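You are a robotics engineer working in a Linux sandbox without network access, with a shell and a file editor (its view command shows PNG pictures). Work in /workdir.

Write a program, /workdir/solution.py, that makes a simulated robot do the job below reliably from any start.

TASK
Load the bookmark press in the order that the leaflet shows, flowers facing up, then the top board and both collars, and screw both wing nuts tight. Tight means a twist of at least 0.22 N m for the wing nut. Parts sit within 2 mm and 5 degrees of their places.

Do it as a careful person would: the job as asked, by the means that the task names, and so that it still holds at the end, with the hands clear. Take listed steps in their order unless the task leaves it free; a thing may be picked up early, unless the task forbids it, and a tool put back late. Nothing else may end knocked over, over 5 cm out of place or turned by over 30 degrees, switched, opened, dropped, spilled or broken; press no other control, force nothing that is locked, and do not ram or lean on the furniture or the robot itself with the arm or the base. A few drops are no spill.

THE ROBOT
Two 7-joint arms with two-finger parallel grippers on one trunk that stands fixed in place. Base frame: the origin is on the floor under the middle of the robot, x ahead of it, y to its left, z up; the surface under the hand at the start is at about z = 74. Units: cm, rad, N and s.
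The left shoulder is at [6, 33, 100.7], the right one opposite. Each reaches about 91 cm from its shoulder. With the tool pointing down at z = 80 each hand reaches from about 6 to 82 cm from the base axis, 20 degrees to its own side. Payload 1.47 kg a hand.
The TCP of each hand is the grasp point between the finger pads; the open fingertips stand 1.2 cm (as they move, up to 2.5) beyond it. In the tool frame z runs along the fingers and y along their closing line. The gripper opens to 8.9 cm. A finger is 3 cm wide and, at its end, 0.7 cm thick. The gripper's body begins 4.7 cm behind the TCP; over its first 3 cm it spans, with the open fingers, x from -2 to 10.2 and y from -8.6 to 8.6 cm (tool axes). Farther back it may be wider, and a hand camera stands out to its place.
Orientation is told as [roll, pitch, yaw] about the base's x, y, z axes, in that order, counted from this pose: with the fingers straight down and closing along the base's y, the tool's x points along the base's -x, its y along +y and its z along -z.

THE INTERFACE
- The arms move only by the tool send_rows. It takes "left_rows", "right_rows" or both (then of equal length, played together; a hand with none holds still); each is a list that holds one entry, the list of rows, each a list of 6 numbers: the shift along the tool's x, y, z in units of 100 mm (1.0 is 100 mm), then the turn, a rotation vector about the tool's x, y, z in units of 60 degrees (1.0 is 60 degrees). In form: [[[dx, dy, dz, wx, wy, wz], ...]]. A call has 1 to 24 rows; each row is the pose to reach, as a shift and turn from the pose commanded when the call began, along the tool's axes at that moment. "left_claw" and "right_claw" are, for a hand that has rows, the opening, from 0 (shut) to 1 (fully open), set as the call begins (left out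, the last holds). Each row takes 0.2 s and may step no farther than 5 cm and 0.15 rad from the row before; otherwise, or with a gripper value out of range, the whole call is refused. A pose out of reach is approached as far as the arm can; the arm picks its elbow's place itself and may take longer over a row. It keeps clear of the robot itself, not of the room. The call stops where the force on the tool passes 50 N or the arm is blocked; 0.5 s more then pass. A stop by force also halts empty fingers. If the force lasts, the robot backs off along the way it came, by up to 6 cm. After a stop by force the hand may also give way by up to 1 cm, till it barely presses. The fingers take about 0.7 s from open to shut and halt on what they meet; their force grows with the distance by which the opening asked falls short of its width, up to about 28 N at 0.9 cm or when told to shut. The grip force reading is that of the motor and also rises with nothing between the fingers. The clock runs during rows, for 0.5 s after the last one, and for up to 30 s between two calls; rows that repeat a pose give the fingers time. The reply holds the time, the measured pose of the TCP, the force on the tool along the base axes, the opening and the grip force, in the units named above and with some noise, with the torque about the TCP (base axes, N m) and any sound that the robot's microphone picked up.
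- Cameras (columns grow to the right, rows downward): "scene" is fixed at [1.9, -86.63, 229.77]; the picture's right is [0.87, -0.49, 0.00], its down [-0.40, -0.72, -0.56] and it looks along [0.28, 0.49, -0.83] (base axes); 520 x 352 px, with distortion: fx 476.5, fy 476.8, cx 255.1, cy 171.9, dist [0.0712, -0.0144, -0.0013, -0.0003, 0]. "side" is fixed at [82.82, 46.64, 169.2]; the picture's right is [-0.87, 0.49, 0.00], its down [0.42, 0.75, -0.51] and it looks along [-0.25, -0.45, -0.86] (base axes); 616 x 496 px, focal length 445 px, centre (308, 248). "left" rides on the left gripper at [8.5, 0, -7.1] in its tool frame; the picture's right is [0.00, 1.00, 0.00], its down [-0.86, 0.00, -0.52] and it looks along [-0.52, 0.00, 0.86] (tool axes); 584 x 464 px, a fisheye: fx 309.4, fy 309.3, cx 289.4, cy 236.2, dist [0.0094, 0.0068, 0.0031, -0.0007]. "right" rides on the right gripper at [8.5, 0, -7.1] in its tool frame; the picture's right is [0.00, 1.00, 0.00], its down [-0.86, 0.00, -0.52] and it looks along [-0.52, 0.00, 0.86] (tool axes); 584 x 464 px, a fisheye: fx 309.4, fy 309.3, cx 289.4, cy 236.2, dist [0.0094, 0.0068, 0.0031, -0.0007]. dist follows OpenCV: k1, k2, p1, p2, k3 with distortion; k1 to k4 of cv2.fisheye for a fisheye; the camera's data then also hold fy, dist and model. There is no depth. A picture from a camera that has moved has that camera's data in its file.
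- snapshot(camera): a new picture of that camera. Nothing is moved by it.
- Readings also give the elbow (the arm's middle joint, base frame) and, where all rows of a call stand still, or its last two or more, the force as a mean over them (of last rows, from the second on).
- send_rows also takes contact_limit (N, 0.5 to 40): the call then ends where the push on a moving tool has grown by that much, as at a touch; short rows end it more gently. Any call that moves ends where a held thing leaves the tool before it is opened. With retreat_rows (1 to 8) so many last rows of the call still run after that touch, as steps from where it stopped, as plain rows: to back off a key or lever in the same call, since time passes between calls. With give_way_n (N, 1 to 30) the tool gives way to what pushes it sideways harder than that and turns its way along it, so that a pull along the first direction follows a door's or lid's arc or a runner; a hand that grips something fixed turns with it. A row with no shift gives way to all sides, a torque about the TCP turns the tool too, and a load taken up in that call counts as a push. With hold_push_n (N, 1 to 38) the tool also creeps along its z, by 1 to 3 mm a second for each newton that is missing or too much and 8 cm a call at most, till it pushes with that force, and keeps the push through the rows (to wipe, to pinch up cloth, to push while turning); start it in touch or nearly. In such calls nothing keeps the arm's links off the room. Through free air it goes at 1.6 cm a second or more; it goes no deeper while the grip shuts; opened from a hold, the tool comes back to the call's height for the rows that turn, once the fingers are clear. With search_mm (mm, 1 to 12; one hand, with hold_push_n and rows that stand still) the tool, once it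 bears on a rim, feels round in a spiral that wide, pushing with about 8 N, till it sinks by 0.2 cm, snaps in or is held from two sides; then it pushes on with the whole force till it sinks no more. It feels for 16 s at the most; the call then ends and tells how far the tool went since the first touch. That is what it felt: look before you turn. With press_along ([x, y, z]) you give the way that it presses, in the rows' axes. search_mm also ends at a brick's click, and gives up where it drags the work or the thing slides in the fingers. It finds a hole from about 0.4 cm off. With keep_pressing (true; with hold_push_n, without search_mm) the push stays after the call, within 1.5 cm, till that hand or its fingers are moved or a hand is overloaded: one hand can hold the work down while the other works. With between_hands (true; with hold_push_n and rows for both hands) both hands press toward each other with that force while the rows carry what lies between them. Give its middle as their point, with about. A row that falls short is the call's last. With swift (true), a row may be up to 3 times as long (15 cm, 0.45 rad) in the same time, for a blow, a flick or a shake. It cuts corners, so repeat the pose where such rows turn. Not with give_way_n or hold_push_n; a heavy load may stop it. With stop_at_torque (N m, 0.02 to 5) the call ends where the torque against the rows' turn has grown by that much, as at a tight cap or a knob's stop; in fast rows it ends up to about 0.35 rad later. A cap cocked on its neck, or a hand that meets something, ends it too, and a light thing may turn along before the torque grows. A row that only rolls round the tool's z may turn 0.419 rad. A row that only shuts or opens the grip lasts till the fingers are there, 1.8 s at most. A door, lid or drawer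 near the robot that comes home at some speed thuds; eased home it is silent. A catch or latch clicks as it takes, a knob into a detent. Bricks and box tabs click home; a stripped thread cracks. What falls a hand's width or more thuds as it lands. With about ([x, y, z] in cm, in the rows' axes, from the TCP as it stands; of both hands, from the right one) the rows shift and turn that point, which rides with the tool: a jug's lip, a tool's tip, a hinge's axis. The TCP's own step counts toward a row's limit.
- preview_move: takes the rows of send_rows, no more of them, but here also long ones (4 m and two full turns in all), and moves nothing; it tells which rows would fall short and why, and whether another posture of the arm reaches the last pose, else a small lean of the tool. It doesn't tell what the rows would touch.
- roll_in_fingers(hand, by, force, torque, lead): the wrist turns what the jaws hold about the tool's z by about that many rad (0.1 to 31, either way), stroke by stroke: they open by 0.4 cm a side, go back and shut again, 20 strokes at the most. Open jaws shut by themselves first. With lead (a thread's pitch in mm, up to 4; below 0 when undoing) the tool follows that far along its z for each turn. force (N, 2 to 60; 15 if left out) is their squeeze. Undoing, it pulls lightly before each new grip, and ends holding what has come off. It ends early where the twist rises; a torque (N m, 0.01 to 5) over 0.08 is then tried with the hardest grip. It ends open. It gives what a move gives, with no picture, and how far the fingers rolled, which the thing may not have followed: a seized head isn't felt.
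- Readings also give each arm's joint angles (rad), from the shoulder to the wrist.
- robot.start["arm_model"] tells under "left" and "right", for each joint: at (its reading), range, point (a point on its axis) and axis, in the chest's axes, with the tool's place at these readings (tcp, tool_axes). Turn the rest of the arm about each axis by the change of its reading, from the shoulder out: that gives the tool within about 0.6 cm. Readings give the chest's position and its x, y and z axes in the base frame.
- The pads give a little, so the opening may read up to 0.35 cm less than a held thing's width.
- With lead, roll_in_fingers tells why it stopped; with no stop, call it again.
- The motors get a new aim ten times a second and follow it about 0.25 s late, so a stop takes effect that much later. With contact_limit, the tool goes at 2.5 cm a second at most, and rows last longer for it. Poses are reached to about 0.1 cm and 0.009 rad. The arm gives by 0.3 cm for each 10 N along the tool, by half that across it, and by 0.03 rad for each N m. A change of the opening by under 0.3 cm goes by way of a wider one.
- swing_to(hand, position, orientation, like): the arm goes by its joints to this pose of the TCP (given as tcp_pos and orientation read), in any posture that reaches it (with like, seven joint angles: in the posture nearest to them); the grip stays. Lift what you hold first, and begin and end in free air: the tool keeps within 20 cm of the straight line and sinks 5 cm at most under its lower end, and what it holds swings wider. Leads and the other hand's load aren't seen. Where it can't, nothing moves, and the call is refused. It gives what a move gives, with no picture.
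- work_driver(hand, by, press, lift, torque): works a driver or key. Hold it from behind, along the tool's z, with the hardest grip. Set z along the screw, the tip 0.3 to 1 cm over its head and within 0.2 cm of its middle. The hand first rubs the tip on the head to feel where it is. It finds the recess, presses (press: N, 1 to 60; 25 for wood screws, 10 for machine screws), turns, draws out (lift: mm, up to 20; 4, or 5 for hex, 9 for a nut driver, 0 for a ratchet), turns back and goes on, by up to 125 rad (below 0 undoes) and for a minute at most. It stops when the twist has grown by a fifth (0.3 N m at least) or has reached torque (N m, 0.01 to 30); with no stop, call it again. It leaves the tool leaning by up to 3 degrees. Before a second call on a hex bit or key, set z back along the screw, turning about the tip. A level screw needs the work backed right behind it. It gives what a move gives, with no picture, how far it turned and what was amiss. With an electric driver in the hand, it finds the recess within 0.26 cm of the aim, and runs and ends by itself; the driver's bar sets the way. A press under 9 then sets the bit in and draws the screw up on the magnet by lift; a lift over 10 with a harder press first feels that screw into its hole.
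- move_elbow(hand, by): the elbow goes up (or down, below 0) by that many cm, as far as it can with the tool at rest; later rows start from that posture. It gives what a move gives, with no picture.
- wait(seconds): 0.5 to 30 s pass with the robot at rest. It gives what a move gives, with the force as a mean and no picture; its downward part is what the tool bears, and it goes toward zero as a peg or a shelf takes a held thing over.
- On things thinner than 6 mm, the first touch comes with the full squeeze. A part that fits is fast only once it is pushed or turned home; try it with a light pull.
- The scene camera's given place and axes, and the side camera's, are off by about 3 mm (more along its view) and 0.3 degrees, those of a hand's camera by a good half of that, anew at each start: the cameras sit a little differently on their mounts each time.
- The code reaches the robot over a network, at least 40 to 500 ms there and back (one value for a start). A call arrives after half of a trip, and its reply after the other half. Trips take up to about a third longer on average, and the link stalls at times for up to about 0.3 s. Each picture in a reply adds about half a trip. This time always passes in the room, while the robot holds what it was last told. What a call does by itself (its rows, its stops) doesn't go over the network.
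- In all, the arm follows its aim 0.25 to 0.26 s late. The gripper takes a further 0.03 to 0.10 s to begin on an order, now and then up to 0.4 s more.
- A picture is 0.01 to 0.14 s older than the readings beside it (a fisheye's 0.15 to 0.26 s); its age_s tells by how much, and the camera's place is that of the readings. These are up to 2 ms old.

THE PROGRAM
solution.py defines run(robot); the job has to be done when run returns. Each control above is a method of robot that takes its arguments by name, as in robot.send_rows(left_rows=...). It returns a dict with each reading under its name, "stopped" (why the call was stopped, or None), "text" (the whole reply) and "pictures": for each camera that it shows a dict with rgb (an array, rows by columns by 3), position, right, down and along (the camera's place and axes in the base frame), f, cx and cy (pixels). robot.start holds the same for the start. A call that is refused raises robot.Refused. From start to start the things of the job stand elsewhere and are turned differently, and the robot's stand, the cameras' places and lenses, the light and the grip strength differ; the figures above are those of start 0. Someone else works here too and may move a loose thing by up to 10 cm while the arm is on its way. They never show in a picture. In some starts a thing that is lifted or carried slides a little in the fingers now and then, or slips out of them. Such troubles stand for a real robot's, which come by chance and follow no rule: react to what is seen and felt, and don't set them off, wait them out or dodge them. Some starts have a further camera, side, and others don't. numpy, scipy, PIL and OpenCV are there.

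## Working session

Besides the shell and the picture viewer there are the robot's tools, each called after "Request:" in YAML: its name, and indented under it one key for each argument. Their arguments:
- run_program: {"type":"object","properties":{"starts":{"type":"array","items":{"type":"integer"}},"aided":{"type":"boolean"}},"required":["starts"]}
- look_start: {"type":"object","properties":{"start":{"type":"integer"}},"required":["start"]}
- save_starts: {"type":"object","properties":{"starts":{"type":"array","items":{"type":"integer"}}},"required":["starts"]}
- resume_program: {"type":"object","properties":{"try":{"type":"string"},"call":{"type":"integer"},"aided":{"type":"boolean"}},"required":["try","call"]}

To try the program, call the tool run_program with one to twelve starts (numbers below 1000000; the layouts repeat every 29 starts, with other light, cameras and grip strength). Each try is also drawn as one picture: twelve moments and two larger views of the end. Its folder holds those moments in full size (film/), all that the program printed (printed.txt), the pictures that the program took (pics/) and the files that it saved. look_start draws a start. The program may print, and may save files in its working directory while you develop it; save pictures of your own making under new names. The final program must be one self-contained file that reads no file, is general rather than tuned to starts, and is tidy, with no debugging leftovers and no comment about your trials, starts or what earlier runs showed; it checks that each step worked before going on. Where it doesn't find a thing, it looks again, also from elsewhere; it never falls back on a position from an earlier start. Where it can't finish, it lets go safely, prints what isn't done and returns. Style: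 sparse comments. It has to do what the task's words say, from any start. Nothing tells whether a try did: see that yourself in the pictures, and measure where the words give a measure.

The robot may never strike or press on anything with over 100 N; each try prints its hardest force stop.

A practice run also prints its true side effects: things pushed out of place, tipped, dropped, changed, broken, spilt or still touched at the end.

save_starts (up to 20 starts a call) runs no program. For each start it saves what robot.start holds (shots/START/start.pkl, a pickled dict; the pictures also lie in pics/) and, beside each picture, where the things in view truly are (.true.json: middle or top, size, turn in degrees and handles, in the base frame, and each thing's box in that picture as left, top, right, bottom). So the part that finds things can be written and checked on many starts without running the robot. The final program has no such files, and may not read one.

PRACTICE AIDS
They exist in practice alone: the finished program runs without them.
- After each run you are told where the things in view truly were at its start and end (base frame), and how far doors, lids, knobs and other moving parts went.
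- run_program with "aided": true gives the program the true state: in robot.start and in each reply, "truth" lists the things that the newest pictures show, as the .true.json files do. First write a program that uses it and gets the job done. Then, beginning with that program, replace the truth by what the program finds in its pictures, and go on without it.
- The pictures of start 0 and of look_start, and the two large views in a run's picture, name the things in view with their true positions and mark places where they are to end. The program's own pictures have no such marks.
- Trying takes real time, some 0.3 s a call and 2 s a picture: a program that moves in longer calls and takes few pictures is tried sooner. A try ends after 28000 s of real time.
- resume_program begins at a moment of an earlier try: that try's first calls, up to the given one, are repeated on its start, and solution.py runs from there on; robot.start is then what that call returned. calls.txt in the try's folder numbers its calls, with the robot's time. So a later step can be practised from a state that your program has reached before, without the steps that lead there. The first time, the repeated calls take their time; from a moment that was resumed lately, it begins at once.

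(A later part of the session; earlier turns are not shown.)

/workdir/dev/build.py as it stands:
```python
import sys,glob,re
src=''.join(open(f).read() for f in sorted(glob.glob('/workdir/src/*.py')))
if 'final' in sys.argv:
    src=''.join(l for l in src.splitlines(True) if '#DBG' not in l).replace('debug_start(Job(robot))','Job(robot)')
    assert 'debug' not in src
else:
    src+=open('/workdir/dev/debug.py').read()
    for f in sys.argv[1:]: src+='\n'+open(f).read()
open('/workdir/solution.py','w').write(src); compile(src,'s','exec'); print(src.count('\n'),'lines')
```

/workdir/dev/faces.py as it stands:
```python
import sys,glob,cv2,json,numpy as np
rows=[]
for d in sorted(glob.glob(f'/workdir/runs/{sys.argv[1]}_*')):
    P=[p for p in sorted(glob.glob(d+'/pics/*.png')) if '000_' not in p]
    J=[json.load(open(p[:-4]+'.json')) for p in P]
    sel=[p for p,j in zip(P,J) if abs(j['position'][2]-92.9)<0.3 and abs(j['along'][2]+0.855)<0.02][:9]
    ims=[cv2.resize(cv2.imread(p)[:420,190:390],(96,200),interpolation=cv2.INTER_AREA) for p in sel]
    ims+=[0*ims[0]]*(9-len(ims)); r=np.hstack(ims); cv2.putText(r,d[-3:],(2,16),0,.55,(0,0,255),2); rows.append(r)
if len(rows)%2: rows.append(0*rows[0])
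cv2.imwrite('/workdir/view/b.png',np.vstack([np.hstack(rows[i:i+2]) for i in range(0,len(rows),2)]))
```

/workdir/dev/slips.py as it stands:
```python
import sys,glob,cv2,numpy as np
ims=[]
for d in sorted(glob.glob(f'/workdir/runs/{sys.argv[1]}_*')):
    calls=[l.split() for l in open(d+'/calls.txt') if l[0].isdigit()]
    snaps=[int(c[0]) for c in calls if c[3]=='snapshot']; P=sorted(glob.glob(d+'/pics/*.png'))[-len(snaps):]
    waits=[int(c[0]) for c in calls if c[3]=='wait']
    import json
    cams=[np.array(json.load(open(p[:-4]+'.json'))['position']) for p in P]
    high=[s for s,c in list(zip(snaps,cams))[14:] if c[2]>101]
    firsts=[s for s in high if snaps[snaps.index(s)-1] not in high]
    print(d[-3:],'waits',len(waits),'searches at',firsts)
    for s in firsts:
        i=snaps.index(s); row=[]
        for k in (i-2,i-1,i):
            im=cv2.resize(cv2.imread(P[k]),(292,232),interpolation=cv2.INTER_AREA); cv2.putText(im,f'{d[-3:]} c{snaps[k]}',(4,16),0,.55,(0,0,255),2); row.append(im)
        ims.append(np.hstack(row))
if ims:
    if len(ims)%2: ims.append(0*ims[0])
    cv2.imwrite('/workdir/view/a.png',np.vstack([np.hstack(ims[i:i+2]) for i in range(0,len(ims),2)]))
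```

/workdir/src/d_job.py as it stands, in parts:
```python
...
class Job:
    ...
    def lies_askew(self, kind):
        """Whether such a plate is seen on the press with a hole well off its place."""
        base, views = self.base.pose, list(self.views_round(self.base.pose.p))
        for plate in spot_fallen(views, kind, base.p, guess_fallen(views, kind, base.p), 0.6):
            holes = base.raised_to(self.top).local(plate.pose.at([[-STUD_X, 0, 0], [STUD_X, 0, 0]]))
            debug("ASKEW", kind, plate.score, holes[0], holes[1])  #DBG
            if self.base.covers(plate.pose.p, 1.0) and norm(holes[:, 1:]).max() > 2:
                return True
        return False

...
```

Request:
run_program:
  starts: [617,600,621,610]

```text
start 617: the program ran to its end; ended at 415 s after 171 calls; force stops 0; side effects: none; picture: runs/046_start617/film.png
truly, at the start (base frame, cm): press base middle [35.6, -5.5, 77.6], turned 178.0 degrees; felt pad middle [63.9, 21.7, 75.4], turned -95.0 degrees; pink blotter middle [50.4, -37.3, 75.3], turned -86.0 degrees; corrugated card middle [47.5, 23.0, 75.4], turned -95.0 degrees; white blotter middle [55.7, 22.3, 75.3], turned -95.0 degrees; corrugated card middle [58.6, -36.8, 75.4], turned -86.0 degrees; blue blotter middle [42.3, -37.8, 75.3], turned -86.0 degrees; felt pad middle [66.8, -36.3, 75.4], turned -86.0 degrees; top board middle [72.1, 21.0, 75.8], turned -95.0 degrees; brass collar middle [60.5, -9.3, 74.5], turned -161.0 degrees; brass collar middle [50.1, -14.5, 74.5], turned -33.0 degrees; wing nut middle [68.4, -1.3, 75.0], turned 23.0 degrees; wing nut middle [54.9, -1.3, 75.0], turned 141.0 degrees; layer rest middle [54.5, -37.0, 74.6], turned -86.0 degrees; layer rest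 middle [59.8, 22.0, 74.6], turned -95.0 degrees
truly, at the end (base frame, cm): press base middle [35.6, -5.6, 77.6], turned 178.0 degrees; felt pad middle [63.9, 21.7, 75.4], turned -95.0 degrees; pink blotter middle [35.6, -5.5, 76.2], turned -2.0 degrees; corrugated card middle [35.6, -5.6, 76.6], turned 179.0 degrees; white blotter middle [55.7, 22.3, 75.3], turned -95.0 degrees; corrugated card middle [47.0, 6.0, 74.2], turned 0.0 degrees; blue blotter middle [42.3, -37.8, 75.3], turned -86.0 degrees; felt pad middle [35.6, -5.4, 75.8], turned -2.0 degrees; top board middle [72.1, 21.0, 75.8], turned -95.0 degrees; brass collar middle [60.5, -9.3, 74.5], turned -161.0 degrees; brass collar middle [50.1, -14.5, 74.5], turned -33.0 degrees; wing nut middle [68.4, -1.3, 75.0], turned 23.0 degrees; wing nut middle [54.9, -1.3, 75.0], turned 141.0 degrees; layer rest middle [54.5, -37.0, 74.6], turned -86.0 degrees
Not done: white, card, blue, felt, board, collar, collar, nut, nut (test ends)

start 600: the program ran to its end; ended at 461 s after 192 calls; force stops 0; side effects: none; picture: runs/046_start600/film.png
truly, at the start (base frame, cm): press base middle [55.1, -4.6, 77.6], turned -91.0 degrees; felt pad middle [63.6, 25.2, 75.4], turned -81.0 degrees; pink blotter middle [47.2, -34.1, 75.3], turned -102.0 degrees; corrugated card middle [47.4, 22.7, 75.4], turned -81.0 degrees; white blotter middle [55.5, 23.9, 75.3], turned -81.0 degrees; corrugated card middle [55.2, -35.9, 75.4], turned -102.0 degrees; blue blotter middle [39.2, -32.4, 75.3], turned -102.0 degrees; felt pad middle [63.2, -37.6, 75.4], turned -102.0 degrees; top board middle [75.3, 30.0, 75.8], turned -86.0 degrees; brass collar middle [65.0, 3.0, 74.5], turned -159.0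 degrees; brass collar middle [62.5, 7.1, 74.5], turned 79.0 degrees; wing nut middle [47.7, 2.8, 75.0], turned -114.0 degrees; wing nut middle [74.9, 11.8, 75.0], turned 99.0 degrees; layer rest middle [51.2, -35.0, 74.6], turned -102.0 degrees; layer rest middle [59.6, 24.5, 74.6], turned -81.0 degrees; leaflet middle [89.1, -4.0, 87.3], turned -90.0 degrees
truly, at the end (base frame, cm): press base middle [55.1, -4.6, 77.6], turned -91.0 degrees; felt pad middle [63.6, 25.2, 75.4], turned -81.0 degrees; pink blotter middle [55.0, -4.6, 76.2], turned -91.0 degrees; corrugated card middle [55.0, -4.6, 76.6], turned -91.0 degrees; white blotter middle [55.5, 23.9, 75.3], turned -81.0 degrees; corrugated card middle [64.8, -11.9, 74.2], turned -90.0 degrees; blue blotter middle [39.2, -32.4, 75.3], turned -102.0 degrees; felt pad middle [55.0, -4.6, 75.8], turned -91.0 degrees; top board middle [75.3, 30.0, 75.8], turned -86.0 degrees; brass collar middle [65.0, 3.0, 74.5], turned -159.0 degrees; brass collar middle [62.5, 7.1, 74.5], turned 79.0 degrees; wing nut middle [47.7, 2.8, 75.0], turned -114.0 degrees; wing nut middle [74.9, 11.8, 75.0], turned 99.0 degrees; layer rest middle [51.2, -35.0, 74.6], turned -102.0 degrees
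Not done: white, card, blue, felt, board, collar, collar, nut, nut (test ends)

start 621: the program ran to its end; ended at 482 s after 192 calls; force stops 0; side effects: none; picture: runs/046_start621/film.png
truly, at the start (base frame, cm): press base middle [53.4, -1.4, 77.6], turned 96.0 degrees; felt pad middle [60.1, 26.4, 75.4], turned -102.0 degrees; pink blotter middle [50.9, -32.4, 75.3], turned -110.0 degrees; corrugated card middle [44.1, 30.0, 75.4], turned -102.0 degrees; white blotter middle [52.1, 28.2, 75.3], turned -102.0 degrees; corrugated card middle [58.6, -35.2, 75.4], turned -110.0 degrees; blue blotter middle [43.2, -29.6, 75.3], turned -110.0 degrees; felt pad middle [66.3, -38.0, 75.4], turned -110.0 degrees; top board middle [84.5, 31.1, 74.6], turned 124.0 degrees; brass collar middle [84.5, -31.0, 74.5], turned 29.0 degrees; brass collar middle [71.0, -19.0, 74.5], turned 69.0 degrees; wing nut middle [62.9, -3.4, 75.0], turned -20.0 degrees; wing nut middle [43.9, 1.7, 75.0], turned 135.0 degrees; layer rest middle [56.1, 27.3, 74.6], turned -102.0 degrees; layer rest middle [54.8, -33.8, 74.6], turned -110.0 degrees
truly, at the end (base frame, cm): press base middle [53.4, -1.4, 77.6], turned 95.0 degrees; felt pad middle [60.1, 26.4, 75.4], turned -102.0 degrees; pink blotter middle [53.3, -1.4, 76.2], turned -84.0 degrees; corrugated card middle [53.4, -1.4, 76.6], turned 96.0 degrees; white blotter middle [52.1, 28.2, 75.3], turned -102.0 degrees; corrugated card middle [67.9, 3.1, 74.2], turned -30.0 degrees; blue blotter middle [43.2, -29.6, 75.3], turned -110.0 degrees; felt pad middle [53.5, -1.5, 75.8], turned -85.0 degrees; top board middle [84.5, 31.1, 74.6], turned 124.0 degrees; brass collar middle [84.5, -31.0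, 74.5], turned 29.0 degrees; brass collar middle [71.0, -19.0, 74.5], turned 69.0 degrees; wing nut middle [62.9, -3.4, 75.0], turned -20.0 degrees; wing nut middle [43.9, 1.7, 75.0], turned 135.0 degrees; layer rest middle [54.8, -33.8, 74.6], turned -110.0 degrees; layer rest middle [56.1, 27.3, 74.6], turned -102.0 degrees
Not done: white, card, blue, felt, board, collar, collar, nut, nut (test ends)

start 610: the program ran to its end; ended at 700 s after 246 calls; force stops 0; side effects: none; picture: runs/046_start610/film.png
truly, at the start (base frame, cm): press base middle [62.5, 11.7, 77.6], turned 9.0 degrees; felt pad middle [58.8, 36.0, 75.4], turned -82.0 degrees; pink blotter middle [51.0, -22.0, 75.3], turned -91.0 degrees; corrugated card middle [42.6, 33.7, 75.4], turned -82.0 degrees; white blotter middle [50.7, 34.9, 75.3], turned -82.0 degrees; corrugated card middle [59.2, -22.1, 75.4], turned -91.0 degrees; blue blotter middle [42.8, -21.9, 75.3], turned -91.0 degrees; felt pad middle [67.4, -22.2, 75.4], turned -91.0 degrees; top board middle [70.3, 43.9, 75.8], turned 61.0 degrees; brass collar middle [39.8, -5.0, 74.5], turned -176.0 degrees; brass collar middle [43.6, 7.7, 74.5], turned -95.0 degrees; wing nut middle [39.3, 4.2, 75.0], turned 97.0 degrees; wing nut middle [63.2, -0.8, 75.0], turned -119.0 degrees; layer rest middle [54.8, 35.4, 74.6], turned -82.0 degrees; layer rest middle [55.1, -22.0, 74.6], turned -91.0 degrees
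truly, at the end (base frame, cm): press base middle [62.6, 11.7, 77.6], turned 9.0 degrees; felt pad middle [62.5, 11.7, 76.3], turned 9.0 degrees; pink blotter middle [62.6, 11.8, 76.7], turned 9.0 degrees; corrugated card middle [42.6, 33.7, 75.4], turned -82.0 degrees; white blotter middle [50.7, 34.9, 75.3], turned -82.0 degrees; corrugated card middle [59.2, -22.1, 75.4], turned -91.0 degrees; blue blotter middle [42.8, -21.9, 75.3], turned -91.0 degrees; felt pad middle [62.5, 11.6, 75.8], turned -171.0 degrees; top board middle [70.4, 43.9, 75.8], turned 61.0 degrees; brass collar middle [39.8, -5.0, 74.5], turned -176.0 degrees; brass collar middle [43.6, 7.7, 74.5], turned -95.0 degrees; wing nut middle [39.3, 4.2, 75.0], turned 97.0 degrees; wing nut middle [63.2, -0.8, 75.0], turned -119.0 degrees; layer rest middle [54.8, 35.4, 74.6], turned -82.0 degrees
Not done: pink, card, white, card, blue, felt, board, collar, collar, nut, nut (no pink is to be seen)
```

```bash
cd /workdir && cp dev/final_v12.py solution.py; for d in runs/046_*; do echo "== $d $(tail -1 $d/printed.txt | cut -d'(' -f2)"; grep -E "INJECT|fetch|tip over|drag |shove |DONE|LOST|ASKEW|LANDED" $d/log.txt | awk '/ASKEW/{print "\n   " $0; next} {printf "%s %s %s %s; ",$1,$2,$3,($2=="LANDED"?$4:"")}'; echo; done
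```

```text
== runs/046_start600 test ends)
[31] fetch felt ; [41] INJECT askew ; [43] LOST felt ; 
   [49] ASKEW felt 0.987 [-10.929  -3.583  -0.069] [ 6.316 -0.064 -0.022]
[55] drag felt ; [65] LOST felt ; [71] fetch felt ; [89] INJECT inplace ; [89] LOST felt ; 
   [95] ASKEW felt 0.892 [-8.777  0.137 -0.029] [ 8.823  0.173 -0.05 ]
[97] LANDED felt True; [97] fetch pink ; [112] INJECT inplace ; [112] LOST pink ; 
   [118] ASKEW pink 0.939 [-8.795  0.182 -0.086] [ 8.805  0.209 -0.001]
[120] LANDED pink True; [120] fetch card ; [131] INJECT askew ; [133] LOST card ; 
   [139] ASKEW card 0.746 [-8.82   0.068 -0.475] [ 8.78   0.088 -0.359]

   [139] ASKEW card 0.993 [-10.894  -3.526  -0.058] [ 6.333  0.077 -0.042]
[145] fetch card ; [164] fetch card ; [180] INJECT inplace ; [180] LOST card ; 
   [187] ASKEW card 0.774 [-8.841 -0.131  0.468] [ 8.759 -0.118  0.509]

   [187] ASKEW card 1.000 [-16.005 -10.087  -2.421] [ 1.592 -9.728 -2.406]
[189] LANDED card True; 
== runs/046_start610 no pink is to be seen)
[31] fetch felt ; [41] INJECT askew ; [43] LOST felt ; 
   [50] ASKEW felt 0.939 [-10.677  -3.545  -0.026] [ 6.564 -0.012 -0.174]
[56] drag felt ; [66] LOST felt ; [72] fetch felt ; [89] INJECT inplace ; [89] LOST felt ; 
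   [95] ASKEW felt 0.884 [-8.729 -0.019 -0.02 ] [ 8.871 -0.01  -0.026]

   [95] ASKEW felt 0.600 [-8.771 -0.064 -0.038] [ 8.608 -0.531  2.704]
[149] fetch felt ; [171] LANDED felt True; [171] DONE felt ; [171] fetch pink ; [183] LOST pink ; 
   [189] ASKEW pink 0.925 [-8.775  0.15   0.529] [8.825 0.094 0.456]
[189] INJECT inplace ; 
== runs/046_start617 test ends)
[31] fetch felt ; [48] INJECT inplace ; [48] LOST felt ; 
   [54] ASKEW felt 0.715 [-8.823 -0.036  0.057] [ 8.754 -0.189  0.938]
[56] LANDED felt True; [56] fetch pink ; [66] INJECT askew ; [68] LOST pink ; 
   [74] ASKEW pink 0.723 [-8.815 -0.088 -0.334] [ 8.785 -0.145 -0.3  ]

   [74] ASKEW pink 0.994 [-10.882   3.687   0.024] [ 6.329  0.009 -0.018]
[80] fetch pink ; [95] INJECT inplace ; [95] LOST pink ; 
   [101] ASKEW pink 0.948 [-8.782  0.134  0.012] [ 8.818  0.114 -0.044]
[103] LANDED pink True; [103] fetch card ; [113] INJECT askew ; [115] LOST card ; 
   [121] ASKEW card 0.984 [ 6.231 -0.302 -0.083] [-11.005  -3.861   0.023]
[127] fetch card ; [145] fetch card ; [160] INJECT inplace ; [160] LOST card ; 
   [166] ASKEW card 0.690 [-8.822 -0.016 -0.152] [ 8.769 -0.075  0.413]

   [166] ASKEW card 1.000 [ -2.198 -11.624  -2.404] [-19.787 -12.245  -2.402]
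[168] LANDED card True; 
== runs/046_start621 test ends)
[31] fetch felt ; [45] INJECT inplace ; [45] LOST felt ; 
   [51] ASKEW felt 0.817 [-8.885  0.005 -0.043] [ 8.713 -0.043  0.224]
[53] LANDED felt True; [53] fetch pink ; [64] INJECT askew ; [66] LOST pink ; 
   [72] ASKEW pink 0.669 [-8.908 -0.005 -0.434] [ 8.69  -0.075 -0.151]

   [72] ASKEW pink 1.000 [-10.888  -3.748  -0.03 ] [ 6.343 -0.164 -0.007]
[78] fetch pink ; [92] fetch pink ; [100] fetch pink ; [114] INJECT inplace ; [114] LOST pink ; 
   [121] ASKEW pink 0.937 [-8.836 -0.025 -0.085] [8.764 0.019 0.024]
[123] LANDED pink True; [123] fetch card ; [134] INJECT askew ; [136] LOST card ; 
   [142] ASKEW card 0.743 [-8.775  0.005 -0.423] [ 8.825  0.086 -0.452]

   [142] ASKEW card 0.957 [-6.296  0.053 -0.077] [10.951 -3.453 -0.069]
[148] fetch card ; [163] fetch card ; [179] INJECT inplace ; [179] LOST card ; 
   [187] ASKEW card 0.754 [-8.846 -0.128  0.102] [ 8.753 -0.062  0.059]

   [187] ASKEW card 0.972 [ -2.002 -22.147  -2.455] [ 8.175 -7.788 -2.331]
[189] LANDED card True; 
```

```bash
cd /workdir && sed -i 's/guess_fallen(views, kind, base.p), 0.6)/guess_fallen(views, kind, base.p), 0.8)/' src/d_job.py && python dev/build.py final && cp solution.py dev/final_v13.py && diff dev/final_v12.py solution.py; awk 'length>120' solution.py | wc -l; grep -c -i -E "debug|DBG|INJECT" solution.py; python -c "import solution"
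```

```text
1984 lines
1771a1772,1780
>     def lies_askew(self, kind):
>         """Whether such a plate is seen on the press with a hole well off its place."""
>         base, views = self.base.pose, list(self.views_round(self.base.pose.p))
>         for plate in spot_fallen(views, kind, base.p, guess_fallen(views, kind, base.p), 0.8):
>             holes = base.raised_to(self.top).local(plate.pose.at([[-STUD_X, 0, 0], [STUD_X, 0, 0]]))
>             if self.base.covers(plate.pose.p, 1.0) and norm(holes[:, 1:]).max() > 2:
>                 return True
>         return False
> 
1932c1941,1942
<         return kind != "nut" and norm((where - self.base.pose.p)[:2]) < 1 and self.landed(self.active, kind)
---
>         over_press = kind != "nut" and norm((where - self.base.pose.p)[:2]) < 1
>         return over_press and not self.lies_askew(kind) and self.landed(self.active, kind)
0
0
```

Request:
run_program:
  starts: [624,625,626,627]

```text
start 624: the program ran to its end; ended at 1016 s after 558 calls; force stops 0; side effects: none; picture: runs/047_start624/film.png
truly, at the start (base frame, cm): press base middle [38.3, -4.0, 77.6], turned -177.0 degrees; felt pad middle [61.3, 23.3, 75.4], turned -105.0 degrees; pink blotter middle [52.2, -33.9, 75.3], turned -91.0 degrees; corrugated card middle [45.4, 27.5, 75.4], turned -105.0 degrees; white blotter middle [53.4, 25.4, 75.3], turned -105.0 degrees; corrugated card middle [60.4, -34.0, 75.4], turned -91.0 degrees; blue blotter middle [44.0, -33.7, 75.3], turned -91.0 degrees; felt pad middle [68.6, -34.2, 75.4], turned -91.0 degrees; top board middle [69.2, 21.2, 75.8], turned -105.0 degrees; brass collar middle [55.8, -2.7, 74.5], turned -76.0 degrees; brass collar middle [70.9, -16.2, 74.5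], turned -137.0 degrees; wing nut middle [48.9, 7.2, 75.0], turned 60.0 degrees; wing nut middle [63.0, -8.1, 75.0], turned 124.0 degrees; layer rest middle [56.3, -33.9, 74.6], turned -91.0 degrees; layer rest middle [57.3, 24.3, 74.6], turned -105.0 degrees
truly, at the end (base frame, cm): press base middle [38.4, -3.5, 77.6], turned -179.0 degrees; felt pad middle [38.3, -3.4, 78.0], turned -179.0 degrees; pink blotter middle [38.4, -3.5, 76.2], turned 1.0 degrees; corrugated card middle [38.5, -3.6, 77.3], turned -179.0 degrees; white blotter middle [38.5, -3.4, 76.9], turned -179.0 degrees; corrugated card middle [38.4, -3.5, 76.6], turned 1.0 degrees; blue blotter middle [38.4, -3.4, 77.6], turned 1.0 degrees; felt pad middle [38.4, -3.4, 75.8], turned 1.0 degrees; top board middle [38.5, -3.6, 78.9], turned -179.0 degrees; brass collar middle [29.6, -3.7, 80.0], turned -106.0 degrees; brass collar middle [47.1, -3.3, 80.0], turned -110.0 degrees; wing nut middle [47.2, -3.3, 81.5], turned 51.0 degrees; wing nut middle [29.6, -3.7, 81.5], turned -113.0 degrees; layer rest middle [56.3, -33.9, 74.6], turned -91.0 degrees

start 625: the program ran to its end; ended at 1471 s after 693 calls; force stops 0; side effects: none; picture: runs/047_start625/film.png
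truly, at the start (base frame, cm): press base middle [43.9, 1.4, 77.6], turned -24.0 degrees; felt pad middle [59.5, 22.5, 75.4], turned -102.0 degrees; pink blotter middle [54.6, -26.6, 75.3], turned -82.0 degrees; corrugated card middle [43.5, 25.9, 75.4], turned -102.0 degrees; white blotter middle [51.5, 24.2, 75.3], turned -102.0 degrees; corrugated card middle [62.7, -25.5, 75.4], turned -82.0 degrees; blue blotter middle [46.5, -27.7, 75.3], turned -82.0 degrees; felt pad middle [70.9, -24.4, 75.4], turned -82.0 degrees; top board middle [81.0, 32.4, 74.6], turned 138.0 degrees; brass collar middle [76.3, 14.0, 74.5], turned -36.0 degrees; brass collar middle [66.9, -5.0, 74.5], turned -143.0 degrees; wing nut middle [50.9, -9.5, 75.0], turned 56.0 degrees; wing nut middle [59.1, -0.2, 75.0], turned 173.0 degrees; layer rest middle [55.5, 23.3, 74.6], turned -102.0 degrees; layer rest middle [58.7, -26.1, 74.6], turned -82.0 degrees
truly, at the end (base frame, cm): press base middle [44.1, 1.8, 77.6], turned -28.0 degrees; felt pad middle [44.1, 1.7, 78.0], turned 152.0 degrees; pink blotter middle [44.2, 1.8, 76.2], turned -28.0 degrees; corrugated card middle [44.1, 1.7, 76.6], turned 152.0 degrees; white blotter middle [44.1, 1.8, 76.9], turned 152.0 degrees; corrugated card middle [44.1, 1.8, 77.3], turned -28.0 degrees; blue blotter middle [44.1, 1.8, 77.6], turned -28.0 degrees; felt pad middle [44.1, 1.7, 75.8], turned -28.0 degrees; top board middle [44.1, 1.7, 78.9], turned 152.0 degrees; brass collar middle [51.9, -2.3, 80.0], turned -64.0 degrees; brass collar middle [36.3, 5.8, 80.0], turned -111.0 degrees; wing nut middle [51.9, -2.3, 81.5], turned 164.0 degrees; wing nut middle [36.3, 5.9, 81.5], turned 160.0 degrees

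start 626: the program ran to its end; ended at 1000 s after 520 calls; force stops 0; side effects: none; picture: runs/047_start626/film.png
truly, at the start (base frame, cm): press base middle [65.8, 6.8, 77.6], turned -43.0 degrees; felt pad middle [57.8, 30.4, 75.4], turned -100.0 degrees; pink blotter middle [57.3, -21.0, 75.3], turned -92.0 degrees; corrugated card middle [41.7, 33.3, 75.4], turned -100.0 degrees; white blotter middle [49.8, 31.8, 75.3], turned -100.0 degrees; corrugated card middle [65.5, -21.2, 75.4], turned -92.0 degrees; blue blotter middle [49.1, -20.7, 75.3], turned -92.0 degrees; felt pad middle [73.7, -21.4, 75.4], turned -92.0 degrees; top board middle [65.9, 28.9, 75.8], turned -100.0 degrees; brass collar middle [34.9, 3.0, 74.5], turned 172.0 degrees; brass collar middle [64.6, -6.2, 74.5], turned -148.0 degrees; wing nut middle [39.8, 14.9, 75.0], turned -168.0 degrees; wing nut middle [50.1, 10.1, 75.0], turned 26.0 degrees; layer rest middle [53.8, 31.1, 74.6], turned -100.0 degrees; layer rest middle [61.4, -21.1, 74.6], turned -92.0 degrees
truly, at the end (base frame, cm): press base middle [61.3, 8.2, 77.6], turned -40.0 degrees; felt pad middle [61.2, 8.3, 75.8], turned 140.0 degrees; pink blotter middle [61.4, 8.3, 76.2], turned 140.0 degrees; corrugated card middle [61.2, 8.2, 77.3], turned 140.0 degrees; white blotter middle [61.2, 8.3, 76.9], turned 140.0 degrees; corrugated card middle [61.2, 8.3, 76.6], turned 140.0 degrees; blue blotter middle [61.3, 8.2, 77.6], turned -40.0 degrees; felt pad middle [61.4, 8.2, 78.0], turned 141.0 degrees; top board middle [61.2, 8.1, 78.9], turned 140.0 degrees; brass collar middle [68.0, 2.6, 80.0], turned -167.0 degrees; brass collar middle [54.6, 13.9, 80.0], turned -130.0 degrees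; wing nut middle [68.1, 2.6, 81.5], turned -170.0 degrees; wing nut middle [54.6, 13.9, 81.5], turned -163.0 degrees; layer rest middle [53.8, 31.1, 74.6], turned -100.0 degrees

start 627: the program ran to its end; ended at 1045 s after 515 calls; force stops 0; side effects: none; picture: runs/047_start627/film.png
truly, at the start (base frame, cm): press base middle [50.0, -0.5, 77.6], turned 10.0 degrees; felt pad middle [61.2, 27.8, 75.4], turned -80.0 degrees; pink blotter middle [46.4, -30.7, 75.3], turned -81.0 degrees; corrugated card middle [45.0, 25.0, 75.4], turned -80.0 degrees; white blotter middle [53.1, 26.4, 75.3], turned -80.0 degrees; corrugated card middle [54.5, -29.4, 75.4], turned -81.0 degrees; blue blotter middle [38.3, -31.9, 75.3], turned -81.0 degrees; felt pad middle [62.6, -28.2, 75.4], turned -81.0 degrees; top board middle [82.0, 36.0, 74.9], turned 38.0 degrees; brass collar middle [72.1, 12.4, 74.5], turned -137.0 degrees; brass collar middle [69.0, -3.2, 74.5], turned 36.0 degrees; wing nut middle [53.4, 11.1, 75.0], turned -23.0 degrees; wing nut middle [70.8, -13.5, 75.0], turned 122.0 degrees; layer rest middle [50.4, -30.0, 74.6], turned -81.0 degrees; layer rest middle [57.1, 27.1, 74.6], turned -80.0 degrees
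truly, at the end (base frame, cm): press base middle [50.0, -0.4, 77.6], turned 6.0 degrees; felt pad middle [50.0, -0.4, 78.0], turned 6.0 degrees; pink blotter middle [50.1, -0.4, 76.2], turned 7.0 degrees; corrugated card middle [50.0, -0.5, 77.3], turned 6.0 degrees; white blotter middle [50.0, -0.3, 76.9], turned 6.0 degrees; corrugated card middle [50.1, -0.4, 76.6], turned 7.0 degrees; blue blotter middle [50.0, -0.4, 77.6], turned 6.0 degrees; felt pad middle [50.1, -0.4, 75.8], turned 6.0 degrees; top board middle [50.1, -0.5, 78.9], turned 6.0 degrees; brass collar middle [41.3, -1.5, 80.0], turned -166.0 degrees; brass collar middle [58.8, 0.5, 80.0], turned 36.0 degrees; wing nut middle [58.7, 0.6, 81.5], turned -29.0 degrees; wing nut middle [41.3, -1.4, 81.5], turned -129.0 degrees; layer rest middle [50.4, -30.0, 74.6], turned -81.0 degrees; layer rest middle [57.1, 27.1, 74.6], turned -80.0 degrees
```

```bash
cd /workdir; for d in runs/045_* runs/047_*; do echo "$d $(stat -c %y $d/solution.py | cut -c12-19) $(ls -tr $d/pics/*.png | head -1 | xargs stat -c %y | cut -c12-19) $(stat -c %y $d/film.png | cut -c12-19) pics $(ls $d/pics/*.png | wc -l) printed $(wc -c < $d/printed.txt)"; done
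```

```text
runs/045_start612 19:40:37 00:00:00 00:00:00 pics 109 printed 0
runs/045_start613 19:40:29 00:00:00 00:00:00 pics 114 printed 0
runs/045_start614 19:40:40 00:00:00 00:00:00 pics 119 printed 0
runs/045_start615 19:40:29 00:00:00 00:00:00 pics 121 printed 0
runs/045_start616 19:40:39 00:00:00 00:00:00 pics 126 printed 0
runs/045_start617 19:40:29 00:00:00 00:00:00 pics 106 printed 0
runs/045_start618 19:40:39 00:00:00 00:00:00 pics 111 printed 0
runs/045_start619 19:40:26 00:00:00 00:00:00 pics 108 printed 0
runs/045_start620 19:41:01 00:00:00 00:00:00 pics 158 printed 0
runs/045_start621 19:41:02 00:00:00 00:00:00 pics 110 printed 0
runs/045_start622 19:41:02 00:00:00 00:00:00 pics 119 printed 0
runs/045_start623 19:40:58 00:00:00 00:00:00 pics 110 printed 0
runs/047_start624 20:25:03 00:00:00 00:00:00 pics 121 printed 0
runs/047_start625 20:25:03 00:00:00 00:00:00 pics 155 printed 0
runs/047_start626 20:25:04 00:00:00 00:00:00 pics 109 printed 0
runs/047_start627 20:25:03 00:00:00 00:00:00 pics 109 printed 0
```

```bash
cd /workdir && cmp solution.py dev/final_v13.py && cmp solution.py runs/047_start624/solution.py && echo same; python dev/slips.py 045 >/dev/null; cp view/a.png view/a45.png; python dev/faces.py 045; cp view/b.png view/b45.png; python dev/slips.py 047; python dev/faces.py 047; python - <<'E'
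import cv2,numpy as np
r=lambda n:cv2.imread(f'/workdir/view/{n}.png')
cv2.imwrite('/workdir/view/b.png',np.vstack([r('b45'),r('b')]))
E
```

```text
same
624 waits 8 searches at [241]
625 waits 6 searches at [61, 71, 89, 102, 160, 180, 303, 542]
626 waits 3 searches at [515]
627 waits 5 searches at [361]
```

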